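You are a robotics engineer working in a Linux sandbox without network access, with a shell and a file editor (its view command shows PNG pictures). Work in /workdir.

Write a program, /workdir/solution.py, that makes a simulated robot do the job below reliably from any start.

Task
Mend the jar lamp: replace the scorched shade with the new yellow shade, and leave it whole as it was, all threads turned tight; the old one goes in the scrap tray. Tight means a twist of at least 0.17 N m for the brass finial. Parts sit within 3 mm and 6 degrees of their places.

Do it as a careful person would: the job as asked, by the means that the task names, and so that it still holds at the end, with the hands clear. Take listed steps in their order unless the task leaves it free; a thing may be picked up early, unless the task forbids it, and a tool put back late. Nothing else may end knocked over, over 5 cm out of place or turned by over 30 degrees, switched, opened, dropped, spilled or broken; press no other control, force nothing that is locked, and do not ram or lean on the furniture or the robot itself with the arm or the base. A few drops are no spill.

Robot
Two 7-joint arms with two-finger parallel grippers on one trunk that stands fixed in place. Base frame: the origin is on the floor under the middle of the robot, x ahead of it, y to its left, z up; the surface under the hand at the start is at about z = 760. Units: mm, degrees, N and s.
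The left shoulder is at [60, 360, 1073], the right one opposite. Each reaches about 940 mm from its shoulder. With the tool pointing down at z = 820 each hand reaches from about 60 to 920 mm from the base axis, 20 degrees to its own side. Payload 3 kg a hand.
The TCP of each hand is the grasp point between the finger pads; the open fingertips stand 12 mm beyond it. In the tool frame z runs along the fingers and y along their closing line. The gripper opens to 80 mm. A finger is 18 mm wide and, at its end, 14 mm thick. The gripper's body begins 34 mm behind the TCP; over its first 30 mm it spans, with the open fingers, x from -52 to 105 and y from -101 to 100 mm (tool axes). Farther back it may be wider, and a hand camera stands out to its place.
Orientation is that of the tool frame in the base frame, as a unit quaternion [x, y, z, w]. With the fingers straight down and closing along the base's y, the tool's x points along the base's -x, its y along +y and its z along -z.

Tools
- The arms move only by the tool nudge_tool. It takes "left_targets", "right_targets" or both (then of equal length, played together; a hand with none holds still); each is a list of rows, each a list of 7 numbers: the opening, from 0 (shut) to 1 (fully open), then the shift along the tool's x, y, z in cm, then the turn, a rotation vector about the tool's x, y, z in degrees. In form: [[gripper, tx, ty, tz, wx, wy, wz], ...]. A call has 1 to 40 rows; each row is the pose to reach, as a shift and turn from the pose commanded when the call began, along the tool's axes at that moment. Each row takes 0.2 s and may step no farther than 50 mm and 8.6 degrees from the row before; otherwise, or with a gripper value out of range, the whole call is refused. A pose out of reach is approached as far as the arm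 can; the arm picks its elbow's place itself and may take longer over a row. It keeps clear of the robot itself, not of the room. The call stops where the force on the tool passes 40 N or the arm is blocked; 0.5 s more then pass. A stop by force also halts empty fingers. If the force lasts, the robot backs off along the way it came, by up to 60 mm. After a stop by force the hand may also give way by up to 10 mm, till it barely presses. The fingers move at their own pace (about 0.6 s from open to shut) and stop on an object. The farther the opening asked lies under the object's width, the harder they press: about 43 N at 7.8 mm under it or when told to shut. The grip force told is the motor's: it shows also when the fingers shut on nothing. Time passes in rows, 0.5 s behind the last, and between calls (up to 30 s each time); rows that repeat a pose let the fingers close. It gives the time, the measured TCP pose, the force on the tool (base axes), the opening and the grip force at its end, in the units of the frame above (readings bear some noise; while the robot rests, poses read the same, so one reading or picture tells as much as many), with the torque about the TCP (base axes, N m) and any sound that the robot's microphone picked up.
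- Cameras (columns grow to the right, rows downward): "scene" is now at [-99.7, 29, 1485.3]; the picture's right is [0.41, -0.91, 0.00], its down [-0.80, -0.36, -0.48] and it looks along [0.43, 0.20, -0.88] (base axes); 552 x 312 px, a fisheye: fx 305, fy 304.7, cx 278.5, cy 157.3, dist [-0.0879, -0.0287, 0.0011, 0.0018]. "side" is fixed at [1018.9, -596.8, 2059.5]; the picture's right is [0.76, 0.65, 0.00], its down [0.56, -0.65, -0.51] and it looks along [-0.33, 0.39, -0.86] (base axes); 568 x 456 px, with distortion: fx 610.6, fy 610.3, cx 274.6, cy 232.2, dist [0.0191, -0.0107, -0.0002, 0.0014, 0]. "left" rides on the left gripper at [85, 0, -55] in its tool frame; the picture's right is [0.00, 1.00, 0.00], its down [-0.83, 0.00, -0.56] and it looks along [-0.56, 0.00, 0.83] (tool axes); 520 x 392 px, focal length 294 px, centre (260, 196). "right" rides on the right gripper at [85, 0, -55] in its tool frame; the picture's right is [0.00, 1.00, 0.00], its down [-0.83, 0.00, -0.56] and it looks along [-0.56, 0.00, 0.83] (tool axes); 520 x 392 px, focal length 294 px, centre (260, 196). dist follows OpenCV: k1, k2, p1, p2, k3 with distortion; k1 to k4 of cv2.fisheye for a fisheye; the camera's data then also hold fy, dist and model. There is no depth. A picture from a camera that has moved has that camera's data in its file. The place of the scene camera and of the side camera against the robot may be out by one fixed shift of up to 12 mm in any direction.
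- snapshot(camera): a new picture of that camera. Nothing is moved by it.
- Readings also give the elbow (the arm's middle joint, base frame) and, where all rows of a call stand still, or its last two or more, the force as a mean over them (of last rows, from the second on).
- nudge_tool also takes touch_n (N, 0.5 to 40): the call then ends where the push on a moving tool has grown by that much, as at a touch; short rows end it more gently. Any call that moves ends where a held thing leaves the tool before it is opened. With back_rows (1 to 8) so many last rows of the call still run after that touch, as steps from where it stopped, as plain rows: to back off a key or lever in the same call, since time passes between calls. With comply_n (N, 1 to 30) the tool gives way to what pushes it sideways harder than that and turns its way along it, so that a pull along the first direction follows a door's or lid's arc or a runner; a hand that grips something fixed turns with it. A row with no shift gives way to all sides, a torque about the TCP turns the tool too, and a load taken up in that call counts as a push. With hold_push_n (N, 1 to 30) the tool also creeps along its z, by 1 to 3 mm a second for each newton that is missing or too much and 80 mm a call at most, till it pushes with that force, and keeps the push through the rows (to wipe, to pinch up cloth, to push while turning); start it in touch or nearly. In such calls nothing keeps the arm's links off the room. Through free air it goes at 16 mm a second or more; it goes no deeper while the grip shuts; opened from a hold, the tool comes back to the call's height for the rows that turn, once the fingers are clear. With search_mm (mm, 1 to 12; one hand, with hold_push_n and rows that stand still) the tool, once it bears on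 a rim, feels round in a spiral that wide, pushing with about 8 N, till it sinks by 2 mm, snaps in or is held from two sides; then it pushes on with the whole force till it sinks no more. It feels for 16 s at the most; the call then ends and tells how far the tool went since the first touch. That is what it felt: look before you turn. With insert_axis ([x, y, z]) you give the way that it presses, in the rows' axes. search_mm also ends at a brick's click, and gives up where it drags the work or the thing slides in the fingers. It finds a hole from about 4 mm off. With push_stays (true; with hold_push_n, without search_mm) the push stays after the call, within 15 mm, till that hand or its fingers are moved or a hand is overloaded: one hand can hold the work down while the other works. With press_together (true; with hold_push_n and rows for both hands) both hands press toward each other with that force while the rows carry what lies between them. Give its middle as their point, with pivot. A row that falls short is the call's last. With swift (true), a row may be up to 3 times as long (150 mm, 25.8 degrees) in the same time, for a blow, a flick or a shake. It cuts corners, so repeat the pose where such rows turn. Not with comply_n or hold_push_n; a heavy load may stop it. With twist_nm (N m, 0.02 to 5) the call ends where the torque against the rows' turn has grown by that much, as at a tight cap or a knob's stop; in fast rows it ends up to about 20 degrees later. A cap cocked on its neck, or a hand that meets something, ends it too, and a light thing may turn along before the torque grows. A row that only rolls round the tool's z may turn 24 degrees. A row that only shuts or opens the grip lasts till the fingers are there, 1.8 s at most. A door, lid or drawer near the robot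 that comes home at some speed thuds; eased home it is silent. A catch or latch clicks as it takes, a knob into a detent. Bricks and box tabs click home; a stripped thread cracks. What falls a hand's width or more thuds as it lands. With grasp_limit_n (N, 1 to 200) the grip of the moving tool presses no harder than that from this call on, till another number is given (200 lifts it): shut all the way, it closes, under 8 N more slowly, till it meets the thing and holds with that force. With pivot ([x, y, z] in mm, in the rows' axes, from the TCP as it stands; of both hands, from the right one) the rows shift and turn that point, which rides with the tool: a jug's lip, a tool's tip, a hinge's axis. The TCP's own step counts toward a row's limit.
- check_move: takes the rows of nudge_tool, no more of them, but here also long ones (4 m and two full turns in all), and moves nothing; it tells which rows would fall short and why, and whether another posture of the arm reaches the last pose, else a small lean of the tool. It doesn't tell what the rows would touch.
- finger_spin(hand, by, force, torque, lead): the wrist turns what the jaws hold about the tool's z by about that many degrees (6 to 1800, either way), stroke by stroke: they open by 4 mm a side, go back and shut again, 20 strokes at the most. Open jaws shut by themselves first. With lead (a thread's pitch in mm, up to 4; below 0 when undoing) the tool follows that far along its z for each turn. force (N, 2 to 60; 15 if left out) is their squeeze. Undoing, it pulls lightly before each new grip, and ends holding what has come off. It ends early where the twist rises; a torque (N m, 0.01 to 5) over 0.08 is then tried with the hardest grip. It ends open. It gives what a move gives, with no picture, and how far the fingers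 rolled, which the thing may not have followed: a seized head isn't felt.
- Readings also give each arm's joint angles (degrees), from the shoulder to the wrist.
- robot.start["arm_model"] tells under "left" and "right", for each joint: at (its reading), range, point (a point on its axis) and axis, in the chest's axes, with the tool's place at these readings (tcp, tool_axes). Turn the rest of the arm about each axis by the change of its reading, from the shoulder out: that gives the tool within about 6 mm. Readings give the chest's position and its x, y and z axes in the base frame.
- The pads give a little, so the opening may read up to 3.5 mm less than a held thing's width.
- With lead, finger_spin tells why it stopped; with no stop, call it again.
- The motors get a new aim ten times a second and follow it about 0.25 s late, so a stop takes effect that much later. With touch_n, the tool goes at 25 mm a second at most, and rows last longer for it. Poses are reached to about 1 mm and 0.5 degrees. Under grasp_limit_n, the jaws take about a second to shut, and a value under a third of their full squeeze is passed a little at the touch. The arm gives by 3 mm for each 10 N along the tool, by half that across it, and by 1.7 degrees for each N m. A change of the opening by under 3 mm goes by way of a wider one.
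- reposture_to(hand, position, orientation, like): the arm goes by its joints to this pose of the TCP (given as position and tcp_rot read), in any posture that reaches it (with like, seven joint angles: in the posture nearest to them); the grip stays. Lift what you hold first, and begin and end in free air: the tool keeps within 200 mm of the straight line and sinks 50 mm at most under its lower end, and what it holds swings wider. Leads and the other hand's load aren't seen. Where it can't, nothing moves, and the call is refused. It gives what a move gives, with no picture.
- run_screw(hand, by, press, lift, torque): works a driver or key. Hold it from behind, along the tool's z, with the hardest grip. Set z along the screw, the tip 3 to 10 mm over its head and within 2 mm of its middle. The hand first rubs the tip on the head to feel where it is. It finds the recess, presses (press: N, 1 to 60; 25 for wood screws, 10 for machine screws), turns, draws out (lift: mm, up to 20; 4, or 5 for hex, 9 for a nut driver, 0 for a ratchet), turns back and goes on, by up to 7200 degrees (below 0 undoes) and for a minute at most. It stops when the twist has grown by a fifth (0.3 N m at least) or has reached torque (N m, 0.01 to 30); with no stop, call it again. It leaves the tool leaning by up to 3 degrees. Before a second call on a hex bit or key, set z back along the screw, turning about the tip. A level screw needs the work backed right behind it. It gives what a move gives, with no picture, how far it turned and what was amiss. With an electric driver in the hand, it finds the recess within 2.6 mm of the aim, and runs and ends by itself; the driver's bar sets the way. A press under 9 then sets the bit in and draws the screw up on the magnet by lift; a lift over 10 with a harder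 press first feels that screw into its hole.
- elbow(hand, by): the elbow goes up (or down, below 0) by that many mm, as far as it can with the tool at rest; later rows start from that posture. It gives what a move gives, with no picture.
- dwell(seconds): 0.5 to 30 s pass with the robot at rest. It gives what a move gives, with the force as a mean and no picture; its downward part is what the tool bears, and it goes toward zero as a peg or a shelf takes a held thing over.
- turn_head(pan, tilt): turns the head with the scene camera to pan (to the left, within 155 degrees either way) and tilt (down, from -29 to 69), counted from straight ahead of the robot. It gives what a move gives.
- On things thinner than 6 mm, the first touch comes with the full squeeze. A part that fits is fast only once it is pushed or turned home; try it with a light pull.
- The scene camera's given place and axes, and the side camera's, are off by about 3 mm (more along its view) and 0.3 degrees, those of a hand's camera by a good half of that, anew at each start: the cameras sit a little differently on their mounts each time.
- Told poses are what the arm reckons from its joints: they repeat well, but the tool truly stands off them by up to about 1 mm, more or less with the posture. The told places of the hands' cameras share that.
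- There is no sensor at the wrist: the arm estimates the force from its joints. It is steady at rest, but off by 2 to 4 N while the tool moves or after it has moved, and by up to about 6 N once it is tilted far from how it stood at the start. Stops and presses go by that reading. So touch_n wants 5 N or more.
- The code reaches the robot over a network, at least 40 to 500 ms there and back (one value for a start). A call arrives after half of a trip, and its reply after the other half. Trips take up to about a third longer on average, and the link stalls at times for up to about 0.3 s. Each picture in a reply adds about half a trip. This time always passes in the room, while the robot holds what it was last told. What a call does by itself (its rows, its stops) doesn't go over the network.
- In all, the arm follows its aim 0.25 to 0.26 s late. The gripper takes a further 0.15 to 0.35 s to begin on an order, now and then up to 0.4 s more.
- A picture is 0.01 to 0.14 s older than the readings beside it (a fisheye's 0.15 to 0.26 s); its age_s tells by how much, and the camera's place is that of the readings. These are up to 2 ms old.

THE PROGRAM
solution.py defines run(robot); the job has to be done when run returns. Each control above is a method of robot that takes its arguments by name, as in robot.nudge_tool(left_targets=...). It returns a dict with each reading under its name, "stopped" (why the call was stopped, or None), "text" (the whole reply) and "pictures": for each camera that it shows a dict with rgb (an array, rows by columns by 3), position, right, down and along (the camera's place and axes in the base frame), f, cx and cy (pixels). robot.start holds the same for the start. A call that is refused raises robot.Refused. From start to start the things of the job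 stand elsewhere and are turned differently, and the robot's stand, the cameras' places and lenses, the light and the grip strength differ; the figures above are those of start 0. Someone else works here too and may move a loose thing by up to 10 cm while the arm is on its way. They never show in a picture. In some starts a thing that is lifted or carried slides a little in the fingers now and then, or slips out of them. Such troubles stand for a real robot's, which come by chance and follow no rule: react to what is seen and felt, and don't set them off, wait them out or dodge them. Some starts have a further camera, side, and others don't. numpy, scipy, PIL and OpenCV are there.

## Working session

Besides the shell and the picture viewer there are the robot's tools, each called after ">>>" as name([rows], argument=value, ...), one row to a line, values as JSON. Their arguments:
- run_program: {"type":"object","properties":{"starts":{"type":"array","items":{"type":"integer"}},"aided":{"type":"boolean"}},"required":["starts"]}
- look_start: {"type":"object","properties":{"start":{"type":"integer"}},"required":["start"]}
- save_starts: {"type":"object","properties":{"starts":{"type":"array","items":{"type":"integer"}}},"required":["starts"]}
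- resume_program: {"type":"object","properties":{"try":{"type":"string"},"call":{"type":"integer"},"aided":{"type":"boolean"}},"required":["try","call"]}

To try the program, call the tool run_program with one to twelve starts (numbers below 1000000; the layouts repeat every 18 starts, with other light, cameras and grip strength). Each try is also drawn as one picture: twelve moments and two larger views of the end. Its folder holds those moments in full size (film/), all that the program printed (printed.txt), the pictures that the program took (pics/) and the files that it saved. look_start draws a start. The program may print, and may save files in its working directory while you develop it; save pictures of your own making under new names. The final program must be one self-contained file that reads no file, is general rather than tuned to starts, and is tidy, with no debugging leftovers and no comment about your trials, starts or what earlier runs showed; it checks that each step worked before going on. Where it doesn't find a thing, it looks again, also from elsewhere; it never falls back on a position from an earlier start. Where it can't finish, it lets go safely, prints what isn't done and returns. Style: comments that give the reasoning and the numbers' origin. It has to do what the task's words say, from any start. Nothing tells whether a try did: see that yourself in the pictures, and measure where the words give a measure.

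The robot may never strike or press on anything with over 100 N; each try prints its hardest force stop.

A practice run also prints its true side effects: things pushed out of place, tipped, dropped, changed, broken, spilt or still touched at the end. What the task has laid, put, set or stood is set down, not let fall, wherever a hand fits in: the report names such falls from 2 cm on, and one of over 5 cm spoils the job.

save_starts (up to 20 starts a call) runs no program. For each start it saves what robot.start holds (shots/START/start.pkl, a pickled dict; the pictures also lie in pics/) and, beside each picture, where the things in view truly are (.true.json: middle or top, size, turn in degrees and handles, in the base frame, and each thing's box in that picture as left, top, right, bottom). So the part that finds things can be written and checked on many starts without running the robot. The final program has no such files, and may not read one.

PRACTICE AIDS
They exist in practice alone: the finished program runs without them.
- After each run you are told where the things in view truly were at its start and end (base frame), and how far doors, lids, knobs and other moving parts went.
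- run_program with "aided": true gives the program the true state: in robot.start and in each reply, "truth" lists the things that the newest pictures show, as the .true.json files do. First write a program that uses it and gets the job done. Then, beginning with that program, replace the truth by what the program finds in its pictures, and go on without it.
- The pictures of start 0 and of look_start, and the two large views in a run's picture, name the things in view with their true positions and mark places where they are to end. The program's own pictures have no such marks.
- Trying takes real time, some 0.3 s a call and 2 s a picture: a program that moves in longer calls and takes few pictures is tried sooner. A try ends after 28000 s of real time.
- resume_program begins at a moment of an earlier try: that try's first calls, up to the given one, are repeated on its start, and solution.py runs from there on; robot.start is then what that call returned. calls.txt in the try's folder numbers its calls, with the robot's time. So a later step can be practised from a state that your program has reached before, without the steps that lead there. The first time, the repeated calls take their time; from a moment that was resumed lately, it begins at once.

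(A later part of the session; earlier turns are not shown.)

```bash
cd /workdir && cat src/b_vision.py
```

```text
# ---- Outlines: what a part's edges are, seen from an eye given in the part's own frame.
# Each gives points on the edges and the edges' directions there.

def circle(radius, z, count):
    angles = np.arange(count) * 2 * np.pi / count
    cos, sin = np.cos(angles), np.sin(angles)
    return np.c_[radius * cos, radius * sin, np.full(count, z)], np.c_[-sin, cos, 0 * cos]


def lathe(profile, lift=0.0):
    return np.vstack([circle(radius, z + lift, 36)[0] for radius, z in profile])


def joined(*outlines):
    return tuple(np.vstack(part) for part in zip(*outlines))


def only(outline, keep):
    return outline[0][keep], outline[1][keep]


def wire_edges(line, radius, eye):
    """Both edges of a round wire along the line."""
    points, tangents = line
    aside = unit(np.cross(tangents, points - eye)) * radius
    return joined((points + aside, tangents), (points - aside, tangents))


class Silhouette:
    """The common outline of some convex pieces. Edges of brass on brass are too faint to use."""

    def __init__(self, pieces, eye):
        self.eye = eye
        ahead = unit(pieces[0].mean(0) - eye)
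        across = unit(np.cross(ahead, np.eye(3)[np.abs(ahead).argmin()]))
        self.axes = np.array([across, np.cross(ahead, across), ahead])
        self.loops = [piece[cv2.convexHull(self.flat(piece), returnPoints=False)[:, 0]]
                      for piece in pieces]

    def flat(self, points):
        local = (points - self.eye) @ self.axes.T
        return (1000 * local[:, :2] / np.maximum(local[:, 2:], 1)).astype(np.float32)

    def covers(self, points, but=None):
        spots = self.flat(points)
        covered = np.zeros(len(points), bool)
        for loop in self.loops:
            if loop is not but:
                corners = self.flat(loop)
                sides, to = np.roll(corners, -1, 0) - corners, spots[:, None] - corners
                covered |= (sides[:, 0] * to[..., 1] > sides[:, 1] * to[..., 0]).all(1)
        return covered

    def edges(self, spacing):
        found = []
        for loop in self.loops:
            sides = np.roll(loop, -1, 0) - loop
            lengths = np.linalg.norm(np.cross(sides, self.axes[2]), axis=1)
            ends = np.cumsum(lengths)
            marks = np.arange(spacing / 2, ends[-1], spacing)
            i = np.searchsorted(ends, marks)
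            points = loop[i] + sides[i] * (1 - (ends[i] - marks) / lengths[i])[:, None]
            found.append(only((points, unit(sides[i])), ~self.covers(points, but=loop)))
        return joined(*found)


FINIAL_PIECES = [lathe(HEAD_PROFILE), lathe(NECK_PROFILE)]
CAP_PIECE = lathe(HEAD_PROFILE[1:])
LAMP_TOP_PIECES = [lathe([(HUB_RADIUS, 0), (HUB_RADIUS, -SADDLE_THICKNESS)]),
                   lathe([(STUD_RADIUS, 0), (STUD_RADIUS, STUD_HEIGHT - 1),
                          (STUD_RADIUS - 1, STUD_HEIGHT)])]
HUB_PIECE = lathe([(HUB_RADIUS, HUB_TOP), (HUB_RADIUS, HUB_BOTTOM)])
RIM_LINE = circle(SHADE_RADIUS - RIM_WIRE, -RIM_WIRE, 96)


def spoke_lines():
    hub, rim = (np.array([radius, 0, z]) for radius, z in SPOKE_ENDS)
    points = hub + np.linspace(0.08, 0.9, 20)[:, None] * (rim - hub)
    tangents = np.tile(unit(rim - hub), (len(points), 1))
    return joined(*[(points @ about_z(a).T, tangents @ about_z(a).T) for a in (0, 120, 240)])


SPOKE_LINES = spoke_lines()


def finial_outline(eye):
    """Frame: the middle of its base, z up its axis."""
    return Silhouette(FINIAL_PIECES, eye).edges(1.0)


def cap_outline(eye):
    """All that shows of a finial that stands on the table: its sides mirror the wood."""
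    return Silhouette([CAP_PIECE], eye).edges(1.0)


def saddle_outline(eye):
    """Frame: the foot of the stud."""
    return Silhouette(LAMP_TOP_PIECES, eye).edges(1.0)


def shade_outline(eye, on_lamp=False, gap=None):
    """Frame: the middle of its top, z up, x along a spoke. gap: from the hub up to the finial."""
    pieces = [HUB_PIECE]
    if on_lamp:
        pieces += [piece + HUB_BOTTOM * UP for piece in LAMP_TOP_PIECES]
    if gap is not None:
        pieces += [piece + (HUB_TOP + gap) * UP for piece in FINIAL_PIECES]
    middle = Silhouette(pieces, eye)
    spokes = wire_edges(SPOKE_LINES, SPOKE_WIRE, eye)
    parts = [wire_edges(RIM_LINE, RIM_WIRE, eye), middle.edges(1.5),
             only(spokes, ~middle.covers(spokes[0]))]
    if not on_lamp:
        parts.append(circle(HUB_HOLE, HUB_TOP, 12))
    # The lower rim shows from inside, through the top, and from outside where it faces the eye.
    low = circle(SHADE_RADIUS - RIM_WIRE, RIM_WIRE - SHADE_HEIGHT, 72)
    points, tangents = wire_edges(low, RIM_WIRE, eye)
    inner = apart(points, 0 * UP) < SHADE_RADIUS - RIM_WIRE
    at_top = points + (eye - points) * points[:, 2:] / (points[:, 2:] - eye[2])
    through_top = (apart(at_top, 0 * UP) < SHADE_RADIUS - 7) & ~middle.covers(points)
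    facing = ((eye - points)[:, :2] * points[:, :2]).sum(1) > 7 * SHADE_RADIUS
    parts.append(only((points, tangents), np.where(inner, through_top, facing)))
    return joined(*parts)


def tray_lines(half, count):
    """The straight stretches of a square, without the tray's round corners."""
    along = np.linspace(-0.8, 0.8, count) * TRAY_HALF
    points = np.c_[np.full(count, half), along, 0 * along]
    tangents = np.tile([0.0, 1.0, 0.0], (count, 1))
    return joined(*[(points @ about_z(a).T, tangents @ about_z(a).T) for a in range(0, 360, 90)])


TRAY_PIECE = np.vstack([tray_lines(TRAY_HALF, 2)[0],
                        tray_lines(TRAY_HALF, 2)[0] - TRAY_HEIGHT * UP])


def tray_outline(eye):
    """Frame: the middle of its rim."""
    return joined(Silhouette([TRAY_PIECE], eye).edges(5.0), tray_lines(TRAY_HALF - TRAY_WALL, 20))


# ---- Pictures

class View:
    """One picture of a hand camera, with what is needed to hold outlines against it."""

    def __init__(self, picture, eye, in_the_way):
        self.eye = eye
        self.axes = np.array([picture['right'], picture['down'], picture['along']], float)
        self.focal = picture['f']
        self.centre = np.array([picture['cx'], picture['cy']]) - 0.5    # pixels count from 0
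        # Logarithms make an edge as strong in shadow as in the sun; 12 levels tame the grain.
        rgb = cv2.GaussianBlur(np.asarray(picture['rgb'], np.float32), (0, 0), 0.6)
        red, green, blue = np.moveaxis(np.log(rgb + 12), 2, 0)
        self.light, self.yellow, self.red = (red + green + blue) / 3, green - blue, red - green
        self.colour = np.dstack([self.light, self.yellow, self.red])
        # Brass has a yellow of 0.7 to 1.3, wood of 0.2 to 0.5 with as much red, the floor no red.
        self.brass = np.clip(np.minimum(self.yellow - 0.35, self.yellow - self.red - 0.1) / 0.3,
                             0, 1) * (self.red > -0.05)
        self.shine = np.maximum(self.brass, self.light > 5.3)      # brass, or a glint on it
        self.wood = (self.red > 0.14) & (self.red < 0.65) & (self.yellow < 0.7) & (self.light < 5.1)
        self.pale = (abs(self.yellow - 0.1) < 0.22) & (abs(self.red - 0.05) < 0.17) & (self.light > 3.9)
        self.grey = (abs(self.yellow - 0.05) < 0.15) & (abs(self.red) < 0.2) & (self.light > 3.7)
        self.blue = (self.red < -0.12) & (self.yellow < 0.05)
        self.dark = self.light < 3.9
        self.clear = np.zeros(self.light.shape, np.float32)
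        self.clear[3:-3, 3:-3] = 1
        for piece in in_the_way:
            corners = np.clip(self.project(piece), -5000, 5000).round().astype(np.int32)
            cv2.fillConvexPoly(self.clear, cv2.convexHull(corners), 0)
        self._gradients = {}

    def project(self, points):
        local = (points - self.eye) @ self.axes.T
        return local[..., :2] / np.maximum(local[..., 2:], 1) * self.focal + self.centre

    def on_plane(self, pixels, z):
        rays = np.c_[(pixels - self.centre) / self.focal, np.ones(len(pixels))] @ self.axes
        return self.eye + rays * ((z - self.eye[2]) / np.minimum(rays[:, 2], -1e-3))[:, None]

    def pixels_per_mm(self, point):
        return self.focal / max(np.linalg.norm(point - self.eye), 1)

    @staticmethod
    def sample(image, pixels):
        """Interpolated values of the image; zero outside it."""
        flat = pixels.reshape(-1, 2).astype(np.float32)
        rows = np.pad(flat, ((0, 1024 - len(flat) % 1024), (0, 0))).reshape(-1, 1024, 2)
        values = cv2.remap(image.astype(np.float32, copy=False), rows, None, cv2.INTER_LINEAR)
        return values.reshape(-1, *image.shape[2:])[:len(flat)].reshape(
            pixels.shape[:-1] + image.shape[2:])

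    def sees(self, points):
        return self.sample(self.clear, self.project(points)) > 0.5

    def mean(self, image, points):
        """The image's mean over those of the points that are in sight."""
        seen = self.sees(points)
        return (self.sample(image, self.project(points)) * seen).sum(-1) / (seen.sum(-1) + 1e-6)

    def normals(self, points, tangents):
        pixels = self.project(points)
        along = unit(self.project(points + 0.1 * tangents) - pixels)
        return pixels, np.stack([-along[..., 1], along[..., 0]], -1)

    def edge_score(self, points, tangents, blur):
        """From 0 to 1: how well edges in the picture run along the outline (on the last axis)."""
        if blur not in self._gradients:
            down, right = np.gradient(cv2.GaussianBlur(self.colour, (0, 0), blur), axis=(0, 1))
            products = [(a * b).sum(2) for a, b in ((right, right), (right, down), (down, down))]
            self._gradients[blur] = np.dstack(products + [self.clear]) * self.clear[..., None]
        pixels, normals = self.normals(points, tangents)
        xx, xy, yy, seen = np.moveaxis(self.sample(self._gradients[blur], pixels), -1, 0)
        nx, ny = normals[..., 0], normals[..., 1]
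        across = np.maximum(xx * nx * nx + 2 * xy * nx * ny + yy * ny * ny, 0)
        # Grain and edges that merely cross the outline change along it as well, and so drop out.
        edge = np.maximum(np.sqrt(across) - 1.5 * np.sqrt(np.maximum(xx + yy - across, 0)), 0)
        edge *= np.hypot(1, blur)
        # An outline that is more than half out of sight can't earn the full score.
        return (edge / (edge + 0.04)).sum(-1) / np.maximum(seen.sum(-1), seen.shape[-1] / 2)

    def nearest_edges(self, pixels, normals, span):
        """How far along each normal the best edge within span pixels lies, and its weight."""
        steps = np.arange(-span - 1, span + 1.01, 0.5)
        beside = np.array([-1.2, 0, 1.2])[:, None] * (normals[:, None, None, ::-1] * [1, -1])
        spots = pixels[:, None, None] + steps[:, None, None] * normals[:, None, None] + beside
        profile = self.sample(self.colour, spots).mean(2)
        slope = np.linalg.norm(profile[:, 2:] - profile[:, :-2], axis=2)
        before, here, after, steps = slope[:, :-2], slope[:, 1:-1], slope[:, 2:], steps[2:-2]
        merit = here * (here >= before) * (here > after) * np.exp(-0.5 * (steps / span / 0.6) ** 2)
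        best = np.arange(len(pixels)), merit.argmax(1)
        a, b, c = before[best], here[best], after[best]
        offsets = steps[best[1]] + 0.25 * (a - c) / np.minimum(a - 2 * b + c, -1e-6)
        weights = b * b / (b * b + 0.05 ** 2) * (merit[best] > 0) * self.sample(self.clear, pixels)
        return np.where(weights > 0, offsets, 0), weights

    def outline(self, shape, pose):
        points, tangents = shape(pose.inverse().place(self.eye))
        return pose.place(points), tangents @ pose.R.T

    def score(self, shape, pose):
        return float(self.edge_score(*self.outline(shape, pose), 0.6))

    def slide(self, shape, pose, shifts, blur):
        """The pose, moved by the one of the shifts that lays the outline best on the edges."""
        points, tangents = self.outline(shape, pose)
        scores = self.edge_score(points + shifts[:, None], tangents, blur)
        return pose.shifted(shifts[scores.argmax()])

    def fit(self, shape, pose, slack, spans=(3, 2, 2, 1.5, 1.5)):
        """Robust least squares onto the edges. slack: how far the pose may be off in x, y, z
        (mm) and about them (degrees)."""
        start, prior = pose, 1 / np.square(slack)
        for span in spans:
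            points, tangents = self.outline(shape, pose)
            pixels, normals = self.normals(points, tangents)
            offsets, weights = self.nearest_edges(pixels, normals, span)
            motions = [*np.eye(3), *(np.radians(np.cross(a, points - pose.p)) for a in np.eye(3))]
            slopes = np.stack([((self.project(points + motion / 100) - pixels) * normals).sum(1)
                               for motion in motions], 1) * 100
            gone = np.r_[pose.p - start.p, turn_vector(pose.R @ start.R.T)]
            step = np.zeros(6)
            for _ in range(4):
                trust = weights / (1 + ((offsets - slopes @ step) / (0.35 * span)) ** 2)
                step = np.linalg.solve(slopes.T @ (slopes * trust[:, None]) + np.diag(prior),
                                       slopes.T @ (trust * offsets) - prior * gone)
            pose = Pose(pose.p + step[:3], turn(step[3:]) @ pose.R)
        return pose

    def lattice(self, z, step):
        """The points of a level grid over the work area that are in sight."""
        points = square_grid(800, step, [z]) + [600, 0, 0]
        points = points[np.abs(points[:, 0] - 650) < 400]
        return points[self.sees(points)]


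def peaks(points, scores, spacing, count):
    """Indices of the best scores whose points lie at least spacing apart."""
    scores, found = np.array(scores, float), []
    while len(found) < count and len(scores) and scores.max() > 0:
        found.append(scores.argmax())
        scores[np.linalg.norm(points - points[found[-1]], axis=1) < spacing] = 0
    return found


def lattice_scores(view, places, line, blur):
    """The edge score of an outline at each of the places, in batches that bound the memory."""
    batches = np.array_split(places, len(places) // 4000 + 1)
    return np.concatenate([view.edge_score(line[0] + batch[:, None], line[1], blur)
                           for batch in batches])


def blur_for(view, point):
    """A blur that lets an edge be 2.5 mm off at that point."""
    return float(np.clip(np.round(2.5 * view.pixels_per_mm(point)), 1, 4))


# ---- Finding the parts. Each finder gives (evidence, pose) pairs. Real parts have an evidence of
# 0.6 and more, clutter and shadows one of 0.45 at the most.

SURE = 0.52
LIKELY = 0.38                               # enough for a part that is found just where it was
FREE = (9, 9, 9, 3, 3, 9)                   # slack of a fit in all six ways
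LEVEL = (9, 9, 9, 0.01, 0.01, 9)            # ... of a thing that is known to stand level
RESTING = (9, 9, 0.05, 0.01, 0.01, 9)       # ... and whose height is known as well


def sure(found):
    return sorted((pair for pair in found if pair[0] > SURE), key=lambda pair: -pair[0])


def shade_evidence(view, shape, pose):
    # Rim and spokes must both be there: a bowl has no spokes, the harp has no rim.
    weaker = min(view.score(partial(wire_edges, line, wire), pose)
                 for line, wire in ((RIM_LINE, RIM_WIRE), (SPOKE_LINES, SPOKE_WIRE)))
    # The hub's colour counts little, as it glints white in the sun. The lining is always pale.
    hub = view.mean(view.brass, pose.place(circle(8, HUB_TOP, 12)[0]))
    wall = lathe([(SHADE_RADIUS - 3, z) for z in (-10, -25, -40)])
    eye = pose.inverse().place(view.eye)
    at_top = wall + (eye - wall) * wall[:, 2:] / (wall[:, 2:] - eye[2])
    lining = view.mean(view.pale, pose.place(wall[apart(at_top, 0 * UP) < SHADE_RADIUS - 8]))
    return (view.score(shape, pose) + weaker) / 2 + 0.1 * hub - 0.5 * max(0.75 - lining, 0)


def wall_yellowness(view, pose):
    """The share of a shade's outside that is yellow: a third and more of the new one's."""
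    wall = lathe([(SHADE_RADIUS, z) for z in (-20, -45, -70)])
    eye = pose.inverse().place(view.eye)
    facing = wall[:, :2] @ eye[:2] > SHADE_RADIUS ** 2
    return view.mean(view.brass, pose.place(wall[facing]))


def settle_shade(view, guess, shape, slack=FREE):
    """The shade that lies within a few mm and degrees of the guess."""
    pose = view.slide(shape, guess, square_grid(4, 1, range(-8, 9, 2)), blur_for(view, guess.p) / 2)
    pose = view.fit(shape, view.fit(shape, pose, slack, (5, 4, 3)), slack)
    return shade_evidence(view, shape, pose), pose


def best_spoke_yaw(view, pose):
    turns = [Pose(pose.p, pose.R @ about_z(angle)) for angle in np.arange(-60, 60, 2.0)]
    spokes = partial(wire_edges, SPOKE_LINES, SPOKE_WIRE)
    blur = blur_for(view, pose.p) / 2
    return max(turns, key=lambda turned: view.edge_score(*view.outline(spokes, turned), blur)
               + view.mean(view.brass, turned.place(SPOKE_LINES[0])))


def find_shades(view, z, shape):
    """Upright shades whose top is about at that height: first the rim, then the spokes."""
    places = view.lattice(z, 4)
    rim = joined(circle(SHADE_RADIUS, -RIM_WIRE, 20), circle(SHADE_RADIUS - 2 * RIM_WIRE, 0, 21))
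    middle = view.on_plane(view.centre[None], z)[0]
    found = []
    for i in peaks(places, lattice_scores(view, places, rim, blur_for(view, middle)), 12, 6):
        pose = view.fit(partial(wire_edges, RIM_LINE, RIM_WIRE), upright(places[i]), LEVEL,
                        (6, 4, 3))
        evidence, pose = settle_shade(view, best_spoke_yaw(view, pose), shape, LEVEL)
        # A circle of another size fits only at a wrong height; 8 mm are the camera's own error.
        found.append((evidence - 0.01 * max(abs(pose.p[2] - z) - 8, 0), pose))
    return found


def find_tray(view):
    """Squares of the tray's size that are grey in the corners, which a shade leaves free."""
    places = view.lattice(TABLE + TRAY_HEIGHT, 6)
    places = places[view.mean(view.grey, places[:, None] + circle(88, 0, 16)[0]) > 0.3]
    squares = []
    for yaw in range(0, 90, 5):
        line = [part @ about_z(yaw).T for part in tray_lines(TRAY_HALF - TRAY_WALL / 2, 8)]
        scores = lattice_scores(view, places, line, 1.5)
        squares += [(scores[i], upright(places[i], yaw)) for i in peaks(places, scores, 20, 2)]
    found = []
    for _, pose in sorted(squares, key=lambda pair: -pair[0])[:8]:
        pose = view.slide(tray_outline, pose, square_grid(21, 3), 1.0)
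        pose = view.fit(tray_outline, pose, (9, 9, 2, 0.01, 0.01, 9), (5, 4, 3, 2))
        inside = view.mean(view.grey, pose.place(tray_lines(TRAY_HALF - 14, 2)[0]))
        outside = view.mean(view.grey, pose.place(tray_lines(TRAY_HALF + 14, 5)[0]))
        whole = view.sees(pose.place(tray_lines(TRAY_HALF, 5)[0])).mean()
        found.append((view.score(tray_outline, pose) - 0.5 * max(0.7 - inside, 0)
                      - 0.5 * max(outside - 0.4, 0) - max(0.7 - whole, 0), pose))
    return found


def brass_spots(view, z, count):
    """Places at that height with the most brass around them, and less of it farther out."""
    places = view.lattice(z, 4)
    brass, shine, outer = (view.mean(image, places[:, None] + circle(radius, 0, 8)[0])
                           for image, radius in ((view.brass, 7), (view.shine, 7), (view.brass, 26)))
    return places[peaks(places, np.minimum(shine, 2 * brass) - outer - 0.15, 20, count)]


def settle_saddle(view, guess, within):
    """The lamp's bare top within so many mm of the guess."""
    pose = view.slide(saddle_outline, guess, square_grid(within, 1), blur_for(view, guess.p) / 2)
    pose = view.fit(saddle_outline, pose, RESTING)
    # The blue jar lies straight under it, and shows around the bulb.
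    jar = at_height(pose.p, TABLE + 65) + lathe([(30, 0), (42, -10)])
    return view.score(saddle_outline, pose) - max(0.25 - view.mean(view.blue, jar), 0), pose


def find_saddle(view):
    return [settle_saddle(view, upright(spot), 8) for spot in brass_spots(view, SADDLE, 6)]


def finial_evidence(view, shape, pose, loose=False):
    """It shines within its outline, in a yellow that isn't greenish; what lies outside doesn't.
    A loose one must be wholly in sight, with nothing but the table or the tray around it."""
    points = view.outline(shape, pose)[0]
    middle = points.mean(0)
    inside = np.vstack([middle + scale * (points - middle) for scale in (0.35, 0.7)])
    outside = middle + (1.3 + 0.17 / view.pixels_per_mm(middle)) * (points - middle)    # 2 pixels
    brass = view.mean(view.brass, inside)
    redness = view.mean(view.red * view.brass, inside) / max(brass, 0.01)
    lacks = [0.75 - view.mean(view.shine, inside), 0.35 - brass, 3 * (0.18 - redness),
             view.mean(view.brass, outside) - 0.2]
    if loose:
        plain = (view.red > 0.14) | ((view.dark | view.grey) & (view.light < 5.3))
        lacks += [0.9 - view.sees(points).mean(), 0.6 * (0.85 - view.mean(plain, outside))]
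    return view.score(shape, pose) - np.maximum(lacks, 0).sum()


def settle_finial(view, guess, within):
    """The loose finial within so many mm of the guess."""
    shape = cap_outline if guess.tilt < 45 else finial_outline
    pose = view.slide(shape, guess, square_grid(within, 1.5), blur_for(view, guess.p) / 2)
    pose = view.fit(shape, pose, RESTING)
    return finial_evidence(view, shape, pose, loose=True), pose


def find_finial(view, floor):
    """The finial on a floor of that height, standing or lying."""
    found = []
    for spot in brass_spots(view, floor + 20, 10):
        pixel = view.project(spot)[None]
        guesses = [upright(view.on_plane(pixel, floor + 30)[0] - 30 * UP)]
        for yaw in range(0, 360, 20):
            lying = Pose(view.on_plane(pixel, floor + HEAD_WIDTH / 2)[0],
                         about_z(yaw) @ turn([0, 90, 0]))
            guesses.append(Pose(lying.place(-20 * UP), lying.R))
        found += [settle_finial(view, guess, 9) for guess in guesses]
    return found


def find_finial_in_hand(view, guess):
    """The finial's pose between the fingers, in which it may have slid down."""
    pose = view.slide(finial_outline, guess, np.arange(-16, 4, 0.5)[:, None] * UP, 1.0)
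    pose = view.fit(finial_outline, pose, (0.3, 0.3, 2, 1, 1, 1))
    return pose if view.score(finial_outline, pose) > LIKELY else guess


def find_finial_on_stud(view, shade):
    """The finial's pose over that shade's hub; None if it isn't there."""
    seated = shade @ upright(HUB_TOP * UP)
    pose = view.slide(finial_outline, seated, np.arange(-1, 14, 0.5)[:, None] * UP, 1.0)
    pose = view.fit(finial_outline, pose, (0.5, 0.5, 9, 0.01, 0.01, 0.01))
    return pose if finial_evidence(view, finial_outline, pose) > 0.3 else None


class TableMap:
    """Where bare table top has been seen, on a grid."""
    STEP = 5.0

    def __init__(self):
        xs, ys = np.arange(250, 1050, self.STEP), np.arange(-800, 800, self.STEP)
        self.cells = np.stack(np.meshgrid(xs, ys, [TABLE], indexing='ij'), -1)[:, :, 0]
        self.wood = np.zeros(self.cells.shape[:2], bool)
        self.shadow = self.wood.copy()

    def add(self, view):
        pixels, seen = view.project(self.cells), view.sees(self.cells)
        self.wood |= seen & (view.sample(view.wood, pixels) > 0.5)
        self.shadow |= seen & (view.sample(view.dark, pixels) > 0.5)

    def is_bare(self, points):
        """Whether all of the points lie over places where nothing but the table was seen."""
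        i, j = np.clip((points - self.cells[0, 0])[:, :2] // self.STEP, 0,
                       np.array(self.wood.shape) - 1).astype(int).T
        return (self.wood | self.shadow)[i, j].all()

    def room(self):
        """For each cell, the distance to the nearest thing or to the table's edge."""
        # The top is the hull of the broad wooden patches, without the legs that show below it.
        broad = cv2.morphologyEx(self.wood.astype(np.uint8), cv2.MORPH_OPEN, np.ones((11, 11)))
        top = np.zeros_like(broad)
        if broad.any():
            cv2.fillConvexPoly(top, cv2.convexHull(cv2.findNonZero(broad)), 1)
        free = cv2.medianBlur(top & (self.wood | self.shadow), 3)
        return cv2.distanceTransform(np.pad(free, 1), cv2.DIST_L2, 5)[1:-1, 1:-1] * self.STEP
```

```bash
cd /workdir && sed -n 1,380p src/d_job.py
```

```text
# ---- The job

TRAVEL = ON_LAMP + 80.0             # TCP height at which fingers and a finial clear the lamp
CARRY = ON_LAMP + 105.0             # ... and at which a shade's lower rim does
SPOKE_GRIP = np.array([45.0, 0.0, -5.0])    # in a shade's frame; a finger's width clear of the rim
SPOKE_OPENING, FINIAL_OPENING, LENGTHWISE_OPENING = 24.0, 40.0, 50.0
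HEAD_GRIP = 25.0                    # TCP over the finial's base: the pads cover its flats
HARP_PLAY = 28.0                    # a lifted shade may go this far aside and not touch the harp
APPROACH = 36.0                     # the last look at a loose finial is from this far off
STROKE = 270.0
BACK_OFF = 11.0                     # how far the arm gives under the hardest push used here
TIGHT = 0.17
TWIST_MARGIN = 0.08                 # twice the error of a mean of four readings
STIFF = 0.13                        # a single reading over this is seldom a mere error
GAP_ERROR = 1.7                     # seen at a slant, the hub's play on the stud passes for a gap


@dataclass(eq=False)
class Part:
    name: str
    pose: Pose = None               # where it was last seen
    dropped: bool = False


class Job:
    def __init__(self, robot):
        readings = dict(robot.start)
        self.hands = [Hand(robot, side, readings) for side in ('left', 'right')]
        self.old, self.new = Part('scorched shade'), Part('yellow shade')
        self.finial = Part('finial')
        self.lamp = None            # the pose of a shade that is seated on it
        self.gap = 0.0              # between hub and finial; None while the finial is off
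        self.spoke_yaw = None       # how the old shade's spokes stood
        self.tray = None
        self.table = TableMap()

    # -- Getting about

    def park(self, hand):
        home = upright([420, 400 * hand.outward, 1200])
        if np.linalg.norm(hand.pose.p - home.p) > 20:
            hand.rise(TRAVEL)
            hand.go(home)

    def travel(self, hand, goal, pace=40.0):
        """Over everything to the goal, with the other hand out of the way."""
        self.park(next(other for other in self.hands if other is not hand))
        level = CARRY if hand.load in (self.old, self.new) else TRAVEL
        if apart(hand.pose.p, goal.p) > 25:
            hand.rise(level)
            hand.go(Pose(at_height(goal.p, max(goal.p[2], level)), goal.R), pace)
        hand.rise(min(goal.p[2], level))
        hand.go(goal, pace)

    def nearest_hand(self, p):
        return min(self.hands, key=lambda hand: apart(p, hand.shoulder))

    def lookout(self, p, z, yaw):
        """The hand pose at height z from which the place p is well in sight."""
        # The clear part of the picture is about 25 degrees ahead of straight down.
        ahead = max((z + CAMERA_MOUNT[2] - p[2]) * 0.47 + CAMERA_MOUNT[0], 0)
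        return upright(at_height(p, z) - about_z(yaw) @ [ahead, 0, 0], yaw)

    def look_down(self, hand, p, z, yaw=None):
        if yaw is None:
            yaw = hand.pose.yaw if abs(hand.wrist(upright(p, hand.pose.yaw))) < 135 else hand.bearing(p)
        self.travel(hand, self.lookout(p, z, yaw))
        return hand.look()

    def overviews(self, rounds=3):
        """Views of the whole table, from other sides each round."""
        for x, y, yaw in ((450, 210, 0), (520, 330, -30), (420, 200, 30))[:rounds]:
            for hand in self.hands:
                self.travel(hand, upright([x, y * hand.outward, 1270], yaw * hand.outward))
                view = hand.look()
                self.table.add(view)
                yield view

    def standing_things(self, but=None):
        """(place, radius, top) of upright cylinders that hold the lamp and the shades."""
        things = [(self.lamp.p, radius, TABLE + top) for radius, top in LAMP_STEPS]
        return things + [(shade.pose.p, SHADE_RADIUS, shade.pose.p[2])
                         for shade in (self.old, self.new) if shade is not but]

    def clearance(self, points, but=None):
        """How far the points keep from the things that are known; below 0 also at the table.
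        The things count as solid down to the table, so the way straight up is as clear."""
        gaps = [np.maximum(apart(points, p) - radius, points[:, 2] - top)
                for p, radius, top in self.standing_things(but)]
        in_tray = self.tray.inverse().place(points)
        gaps.append(np.maximum(abs(abs(in_tray[:, :2]).max(1) - TRAY_HALF) - TRAY_WALL,
                               in_tray[:, 2]))
        return np.min(gaps) if points[:, 2].min() > TABLE + 2 else -1.0

    def free_spot(self, part, hands, near, avoid=()):
        """A bare place on the table for the part, which those hands reach."""
        cells, room = self.table.cells.reshape(-1, 3), self.table.room().ravel()
        from_tray = abs(self.tray.inverse().place(cells)[:, :2]).max(1) - TRAY_HALF
        # Shades stand, or are yet to stand, on the lamp and in the tray.
        shades = [shade.pose.p for shade in (self.old, self.new) if shade is not part]
        from_tall = np.min([apart(cells, p) for p in (*shades, self.lamp.p, self.tray.p)], 0)
        from_tall -= SHADE_RADIUS
        room = np.min([room, from_tray, *(apart(cells, p) - 30 for p in avoid)], 0)
        if part is self.finial:     # the gripper comes down beside it, lower than a shade is tall
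            room, needed = np.minimum(room, from_tall - 50), 25
        else:
            room = np.min([room, from_tall, apart(cells, self.finial.pose.p) - 80], 0)
            needed = SHADE_RADIUS + 5
        merit = np.minimum(room, needed + 60) - 0.05 * apart(cells, near)
        # Better not to carry it over the tray or a shade, out of which it couldn't be fetched.
        way = np.linspace(near, cells, 8)
        for p, radius in ((self.tray.p, TRAY_HALF + 30), (self.new.pose.p, SHADE_RADIUS + 20)):
            merit -= 20 * (apart(way, p).min(0) < radius)
        for hand in hands:
            room[apart(cells, hand.shoulder) > 750] = 0
        if room.max() < needed:
            raise Setback(f'there is no room on the table for the {part.name}')
        return cells[np.where(room < needed, -np.inf, merit).argmax()]

    # -- Finding things

    def survey(self):
        on_lamp, on_table, trays = [], [], []
        for count, view in enumerate(self.overviews(), 1):
            on_lamp += find_shades(view, ON_LAMP, partial(shade_outline, on_lamp=True, gap=0))
            on_table += [(evidence + wall_yellowness(view, pose), pose)
                         for evidence, pose in sure(find_shades(view, ON_TABLE, shade_outline))]
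            trays += find_tray(view)
            if count % 2 == 0 and sure(on_lamp) and sure(on_table) and sure(trays):
                self.lamp = self.old.pose = sure(on_lamp)[0][1]
                self.new.pose, self.tray = sure(on_table)[0][1], sure(trays)[0][1]
                self.finial.pose, self.spoke_yaw = self.lamp.shifted(HUB_TOP * UP), self.lamp.yaw
                return
        raise Setback('the lamp, the yellow shade and the tray were not all in sight')

    def is_seated(self, shade):
        return (apart(shade.pose.p, self.lamp.p) < 3 and abs(shade.pose.p[2] - ON_LAMP) < 3
                and shade.pose.tilt < 4)

    def shape_at(self, z):
        if z > ON_LAMP - 10:
            return partial(shade_outline, on_lamp=True, gap=self.gap)
        return shade_outline

    def spot_shade(self, view, shade):
        """Looks for the shade in the view: first where it was, then wherever it can stand."""
        def searches():
            yield [settle_shade(view, shade.pose, self.shape_at(shade.pose.p[2]))]
            for z in sorted((ON_LAMP, ON_TABLE), key=lambda z: abs(z - shade.pose.p[2])):
                yield find_shades(view, z, self.shape_at(z))

        other = self.new if shade is self.old else self.old
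        for found in searches():
            for _, pose in sure(found):
                if apart(pose.p, other.pose.p) > 110:       # two shades can't stand closer
                    shade.pose = upright(pose.p, pose.yaw) if pose.tilt < 2 else pose
                    return True
        return False

    def search_shade(self, hand, shade):
        views = chain((self.look_down(hand, shade.pose.p, z) for z in (1120,)), self.overviews())
        if not any(self.spot_shade(view, shade) for view in views):
            raise Setback(f'the {shade.name} is nowhere in sight')

    def calibrate(self, hand, shade):
        """Three looks all round a shade that stands at a known height."""
        true_z = min((ON_LAMP, ON_TABLE, IN_TRAY), key=lambda z: abs(z - shade.pose.p[2]))
        if true_z != ON_LAMP:
            true_z = IN_TRAY if self.is_in_tray(shade.pose.p, 0) else ON_TABLE
        place, first = hand.pose.p, 120 * np.sign(hand.wrist(hand.pose) or 1)
        poses, sightings = [], []
        for wrist in (first, 0, -first):
            hand.go(hand.above(place, wrist))
            view = hand.look()
            evidence, pose = settle_shade(view, upright(shade.pose.p, shade.pose.yaw),
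                                          self.shape_at(true_z), LEVEL)
            if evidence < SURE:
                raise Setback(f'the {shade.name} is no longer where it was')
            poses.append(hand.pose)
            sightings.append(pose.p)
        shade.pose = upright(hand.correct_mount(poses, sightings, true_z), pose.yaw)

    def inspect(self, hand, shade):
        """Fixes the shade's pose from close above it."""
        for _ in range(4):
            expected = shade.pose
            view = self.look_down(hand, expected.p, expected.p[2] + 60)
            if not self.spot_shade(view, shade):
                self.search_shade(hand, shade)
            elif np.linalg.norm(shade.pose.p - expected.p) < 25:
                if not hand.calibrated and shade.pose.tilt < 2:
                    self.calibrate(hand, shade)
                    view = hand.look()
                if shade.pose.tilt < 2 and abs(shade.pose.p[2] - ON_LAMP) < 3:
                    self.lamp = upright(shade.pose.p, shade.pose.yaw)
                    self.see_stud(view)
                return
        raise Setback(f'the {shade.name} could not be seen from close by')

    def is_in_tray(self, p, radius):
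        return abs(self.tray.inverse().place(p)[:2]).max() < TRAY_HALF - TRAY_WALL - radius

    def inspect_tray(self):
        hand = self.nearest_hand(self.tray.p)
        views = chain((self.look_down(hand, self.tray.p, z) for z in (1080,)), self.overviews())
        for view in views:
            found = sure(find_tray(view))
            if found:
                self.tray = found[0][1]
                return
        raise Setback('the tray is nowhere in sight')

    def inspect_bare_lamp(self, hand):
        for z in (SADDLE + 90, SADDLE + 170):
            view = self.look_down(hand, self.lamp.p, z)
            guess = upright(at_height(self.lamp.p, SADDLE))
            found = sure([settle_saddle(view, guess, 10)]) or sure(find_saddle(view))
            if found:
                self.lamp = upright(at_height(found[0][1].p, ON_LAMP), self.lamp.yaw)
                return
        raise Setback("the lamp's bare stud is not in sight")

    def finials_in(self, view, floor=TABLE):
        """Poses of what looks like the loose finial in the view, the likeliest first."""
        # The hub of a shade is brass, too, and of the same size.
        hubs = view.project(np.array([self.lamp.p, self.old.pose.p, self.new.pose.p]) + HUB_TOP * UP)
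        return [pose for _, pose in sure(find_finial(view, floor))
                if apart(hubs, view.project(pose.place(20 * UP))).min() > 15]

    def look_for_finial(self, place):
        """A close look at that place, from a side where nothing tall hides it."""
        hand, place = self.nearest_hand(place), at_height(place, TABLE + 15)
        height = SADDLE + STUD_HEIGHT + 20

        def merit(yaw):
            pose = self.lookout(place, height, yaw)
            sight = np.linspace(place, pose.place(CAMERA_MOUNT), 12)[2:]
            return (min(self.clearance(sight), 30) + min(hand.to_spare(pose), 0) / 5
                    - abs(hand.wrist(pose) - hand.wrist(hand.pose)) / 50)

        yaw = max((hand.above(place, wrist).yaw for wrist in range(-135, 136, 15)), key=merit)
        return self.finials_in(self.look_down(hand, place, height, yaw),
                               TABLE + TRAY_FLOOR * self.is_in_tray(place, 0))

    def inspect_finial(self):
        """Looks where it was, then wherever something like it shows, and last around the jar."""
        places = chain([self.finial.pose.p],
                       (pose.p for view in self.overviews() for pose in self.finials_in(view)),
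                       self.lamp.p + circle(70, 0, 4)[0])
        tried = []
        for place in places:
            while all(apart(place, other) > 25 for other in tried):
                tried.append(place)
                found = self.look_for_finial(place)
                if found and apart(found[0].p, place) < 40:
                    self.finial.pose = found[0]
                    return
                place = found[0].p if found else place
        raise Hidden('the finial is nowhere in sight')

    # -- Shades

    def shade_grips(self, shade, hand):
        """(merit, grip in the shade's frame) for every way that this hand can take a spoke."""
        for spoke, outside in product((0, 120, 240), (0, 180)):
            grip = upright(about_z(spoke) @ SPOKE_GRIP, spoke + outside)
            pose = shade.pose @ grip
            lifted = Pose(at_height(pose.p, CARRY), pose.R)
            clearance = self.clearance(hand.body(pose, SPOKE_OPENING), but=shade)
            if hand.reaches(pose.shifted(20 * UP)) and hand.reaches(lifted, HARP_PLAY) and clearance > 3:
                # With the camera over the hub, rather than outside the rim, the hub is in sight.
                yield (min(clearance, 30) + min(hand.to_spare(pose), 40) / 2 - outside / 3
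                       - max(abs(hand.wrist(pose)) - 130, 0)), grip

    def shade_goals(self, hand, grip, top, yaw=None):
        """(merit, pose) for the ways to stand a shade with its top there, spokes at yaw if given."""
        for angle in range(0, 360, 15):
            goal = upright(top, angle + (yaw or 0))
            pose = goal @ grip
            lifted = Pose(at_height(pose.p, CARRY), pose.R)
            if hand.reaches(pose.shifted(22 * UP)) and hand.reaches(lifted, HARP_PLAY):
                yield (min(hand.to_spare(lifted), 20) - abs(hand.wrist(pose)) / 20
                       + 25 * (yaw is not None and angle % 120 == 0)), goal

    def plan_carry(self, shade, top, yaw=None, hands=None):
        """The best (hand, grip, goal) to bring the shade's top there; None if there is none."""
        plans = [(grip_merit + goal_merit, hand, grip, goal)
                 for hand in hands or self.hands
                 for grip_merit, grip in self.shade_grips(shade, hand)
                 for goal_merit, goal in self.shade_goals(hand, grip, top, yaw)]
        return max(plans, key=lambda plan: plan[0])[1:] if plans else None

    def see_held_shade(self, hand):
        """Measures how the shade hangs in the fingers, and gives the view."""
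        view, shade = hand.look(), hand.load
        evidence, shade.pose = settle_shade(view, hand.pose @ hand.held, shade_outline,
                                            (9, 9, 9, 9, 9, 9))
        if evidence < LIKELY:
            raise Setback(f'the {shade.name} is not in the hand as it should be')
        hand.held = hand.pose.inverse() @ shade.pose
        return view

    def pick_shade(self, hand, shade, grip):
        hand.set_fingers(SPOKE_OPENING)
        self.travel(hand, (shade.pose @ grip).shifted(45 * UP))
        expected = shade.pose
        if not self.spot_shade(hand.look(), shade) or apart(shade.pose.p, expected.p) > 6:
            raise Setback(f'the {shade.name} has been moved')
        hand.go((shade.pose @ grip).shifted(22 * UP))
        if hand.feel_toward(shade.pose @ grip) > 4:
            raise Setback(f'the fingers met something over the {shade.name}')
        hand.set_fingers(0)
        if not 1.2 < hand.width < 8:
            raise Setback(f'the fingers missed the spoke of the {shade.name}')
        hand.load, hand.held = shade, hand.pose.inverse() @ shade.pose
        hand.rise(hand.pose.p[2] + 20, pace=5)      # straight up, until the hub is off the stud
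        hand.rise(CARRY)
        self.see_held_shade(hand)

    def release(self, hand, opening):
        hand.load = None
        hand.set_fingers(opening)
        hand.go(hand.pose @ upright(45 * UP), pace=15)

    def lower_shade(self, hand, goal):
        """The last few mm, by feel; lets go only of a shade that is seen to stand at the goal."""
        shade = hand.load
        hand.feel_toward(goal.shifted(-1 * UP) @ hand.held.inverse(), pace=3)
        self.see_held_shade(hand)
        if abs(shade.pose.p[2] - goal.p[2]) > 3 or shade.pose.tilt > 5:
            raise Setback(f'the {shade.name} did not come down onto its place')
        self.release(hand, SPOKE_OPENING)

    def stand_shade(self, hand, goal):
        self.travel(hand, goal.shifted(55 * UP) @ hand.held.inverse(), pace=25)
        self.see_held_shade(hand)
        self.lower_shade(hand, goal)

    def seat_shade(self, hand, goal):
        """Hub over stud. From 60 mm up, the camera sees the saddle past the hub's edge."""
        self.travel(hand, Pose(at_height(goal.p, CARRY + 5), goal.R) @ hand.held.inverse(), pace=25)
        if hand.feel_toward(goal.shifted(62 * UP) @ hand.held.inverse()) > 8:
            raise Setback('the shade met something on its way over the harp')
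        view = self.see_held_shade(hand)
        evidence, saddle = settle_saddle(view, upright(at_height(goal.p, SADDLE)), 8)
        if evidence < LIKELY:
            raise Setback('the stud is not in sight through the shade')
        self.lamp = upright(at_height(saddle.p, ON_LAMP), self.lamp.yaw)
        goal = Pose(self.lamp.p, goal.R)
        hand.go_exactly(goal.shifted((STUD_HEIGHT + 5) * UP) @ hand.held.inverse())
        self.lower_shade(hand, goal)

    def fetch_shade(self, shade, top, yaw=None):
        """Takes the shade up in a way that lets its top be brought there; gives (hand, goal).
        Where no hand reaches both places, one hands it to the other by way of the table."""
        for _ in range(2):
            plan = self.plan_carry(shade, top, yaw)
            hand = plan[0] if plan else self.nearest_hand(shade.pose.p)
            self.inspect(hand, shade)
            direct = self.plan_carry(shade, top, yaw, [hand])
            if not direct and plan:
                continue
            plan = direct or self.plan_carry(
                shade, at_height(self.free_spot(shade, self.hands, top), ON_TABLE), hands=[hand])
            if not plan:
                break
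            self.pick_shade(hand, shade, plan[1])
            if direct:
                return hand, plan[2]
            self.stand_shade(hand, plan[2])
        raise Setback(f'the {shade.name} is out of reach')

    def scrap_old_shade(self):
        self.inspect_tray()
        if self.is_in_tray(self.old.pose.p, 0):
            self.inspect(self.nearest_hand(self.tray.p), self.old)
        if not self.is_scrapped():
            self.stand_shade(*self.fetch_shade(self.old, at_height(self.tray.p, IN_TRAY)))
```

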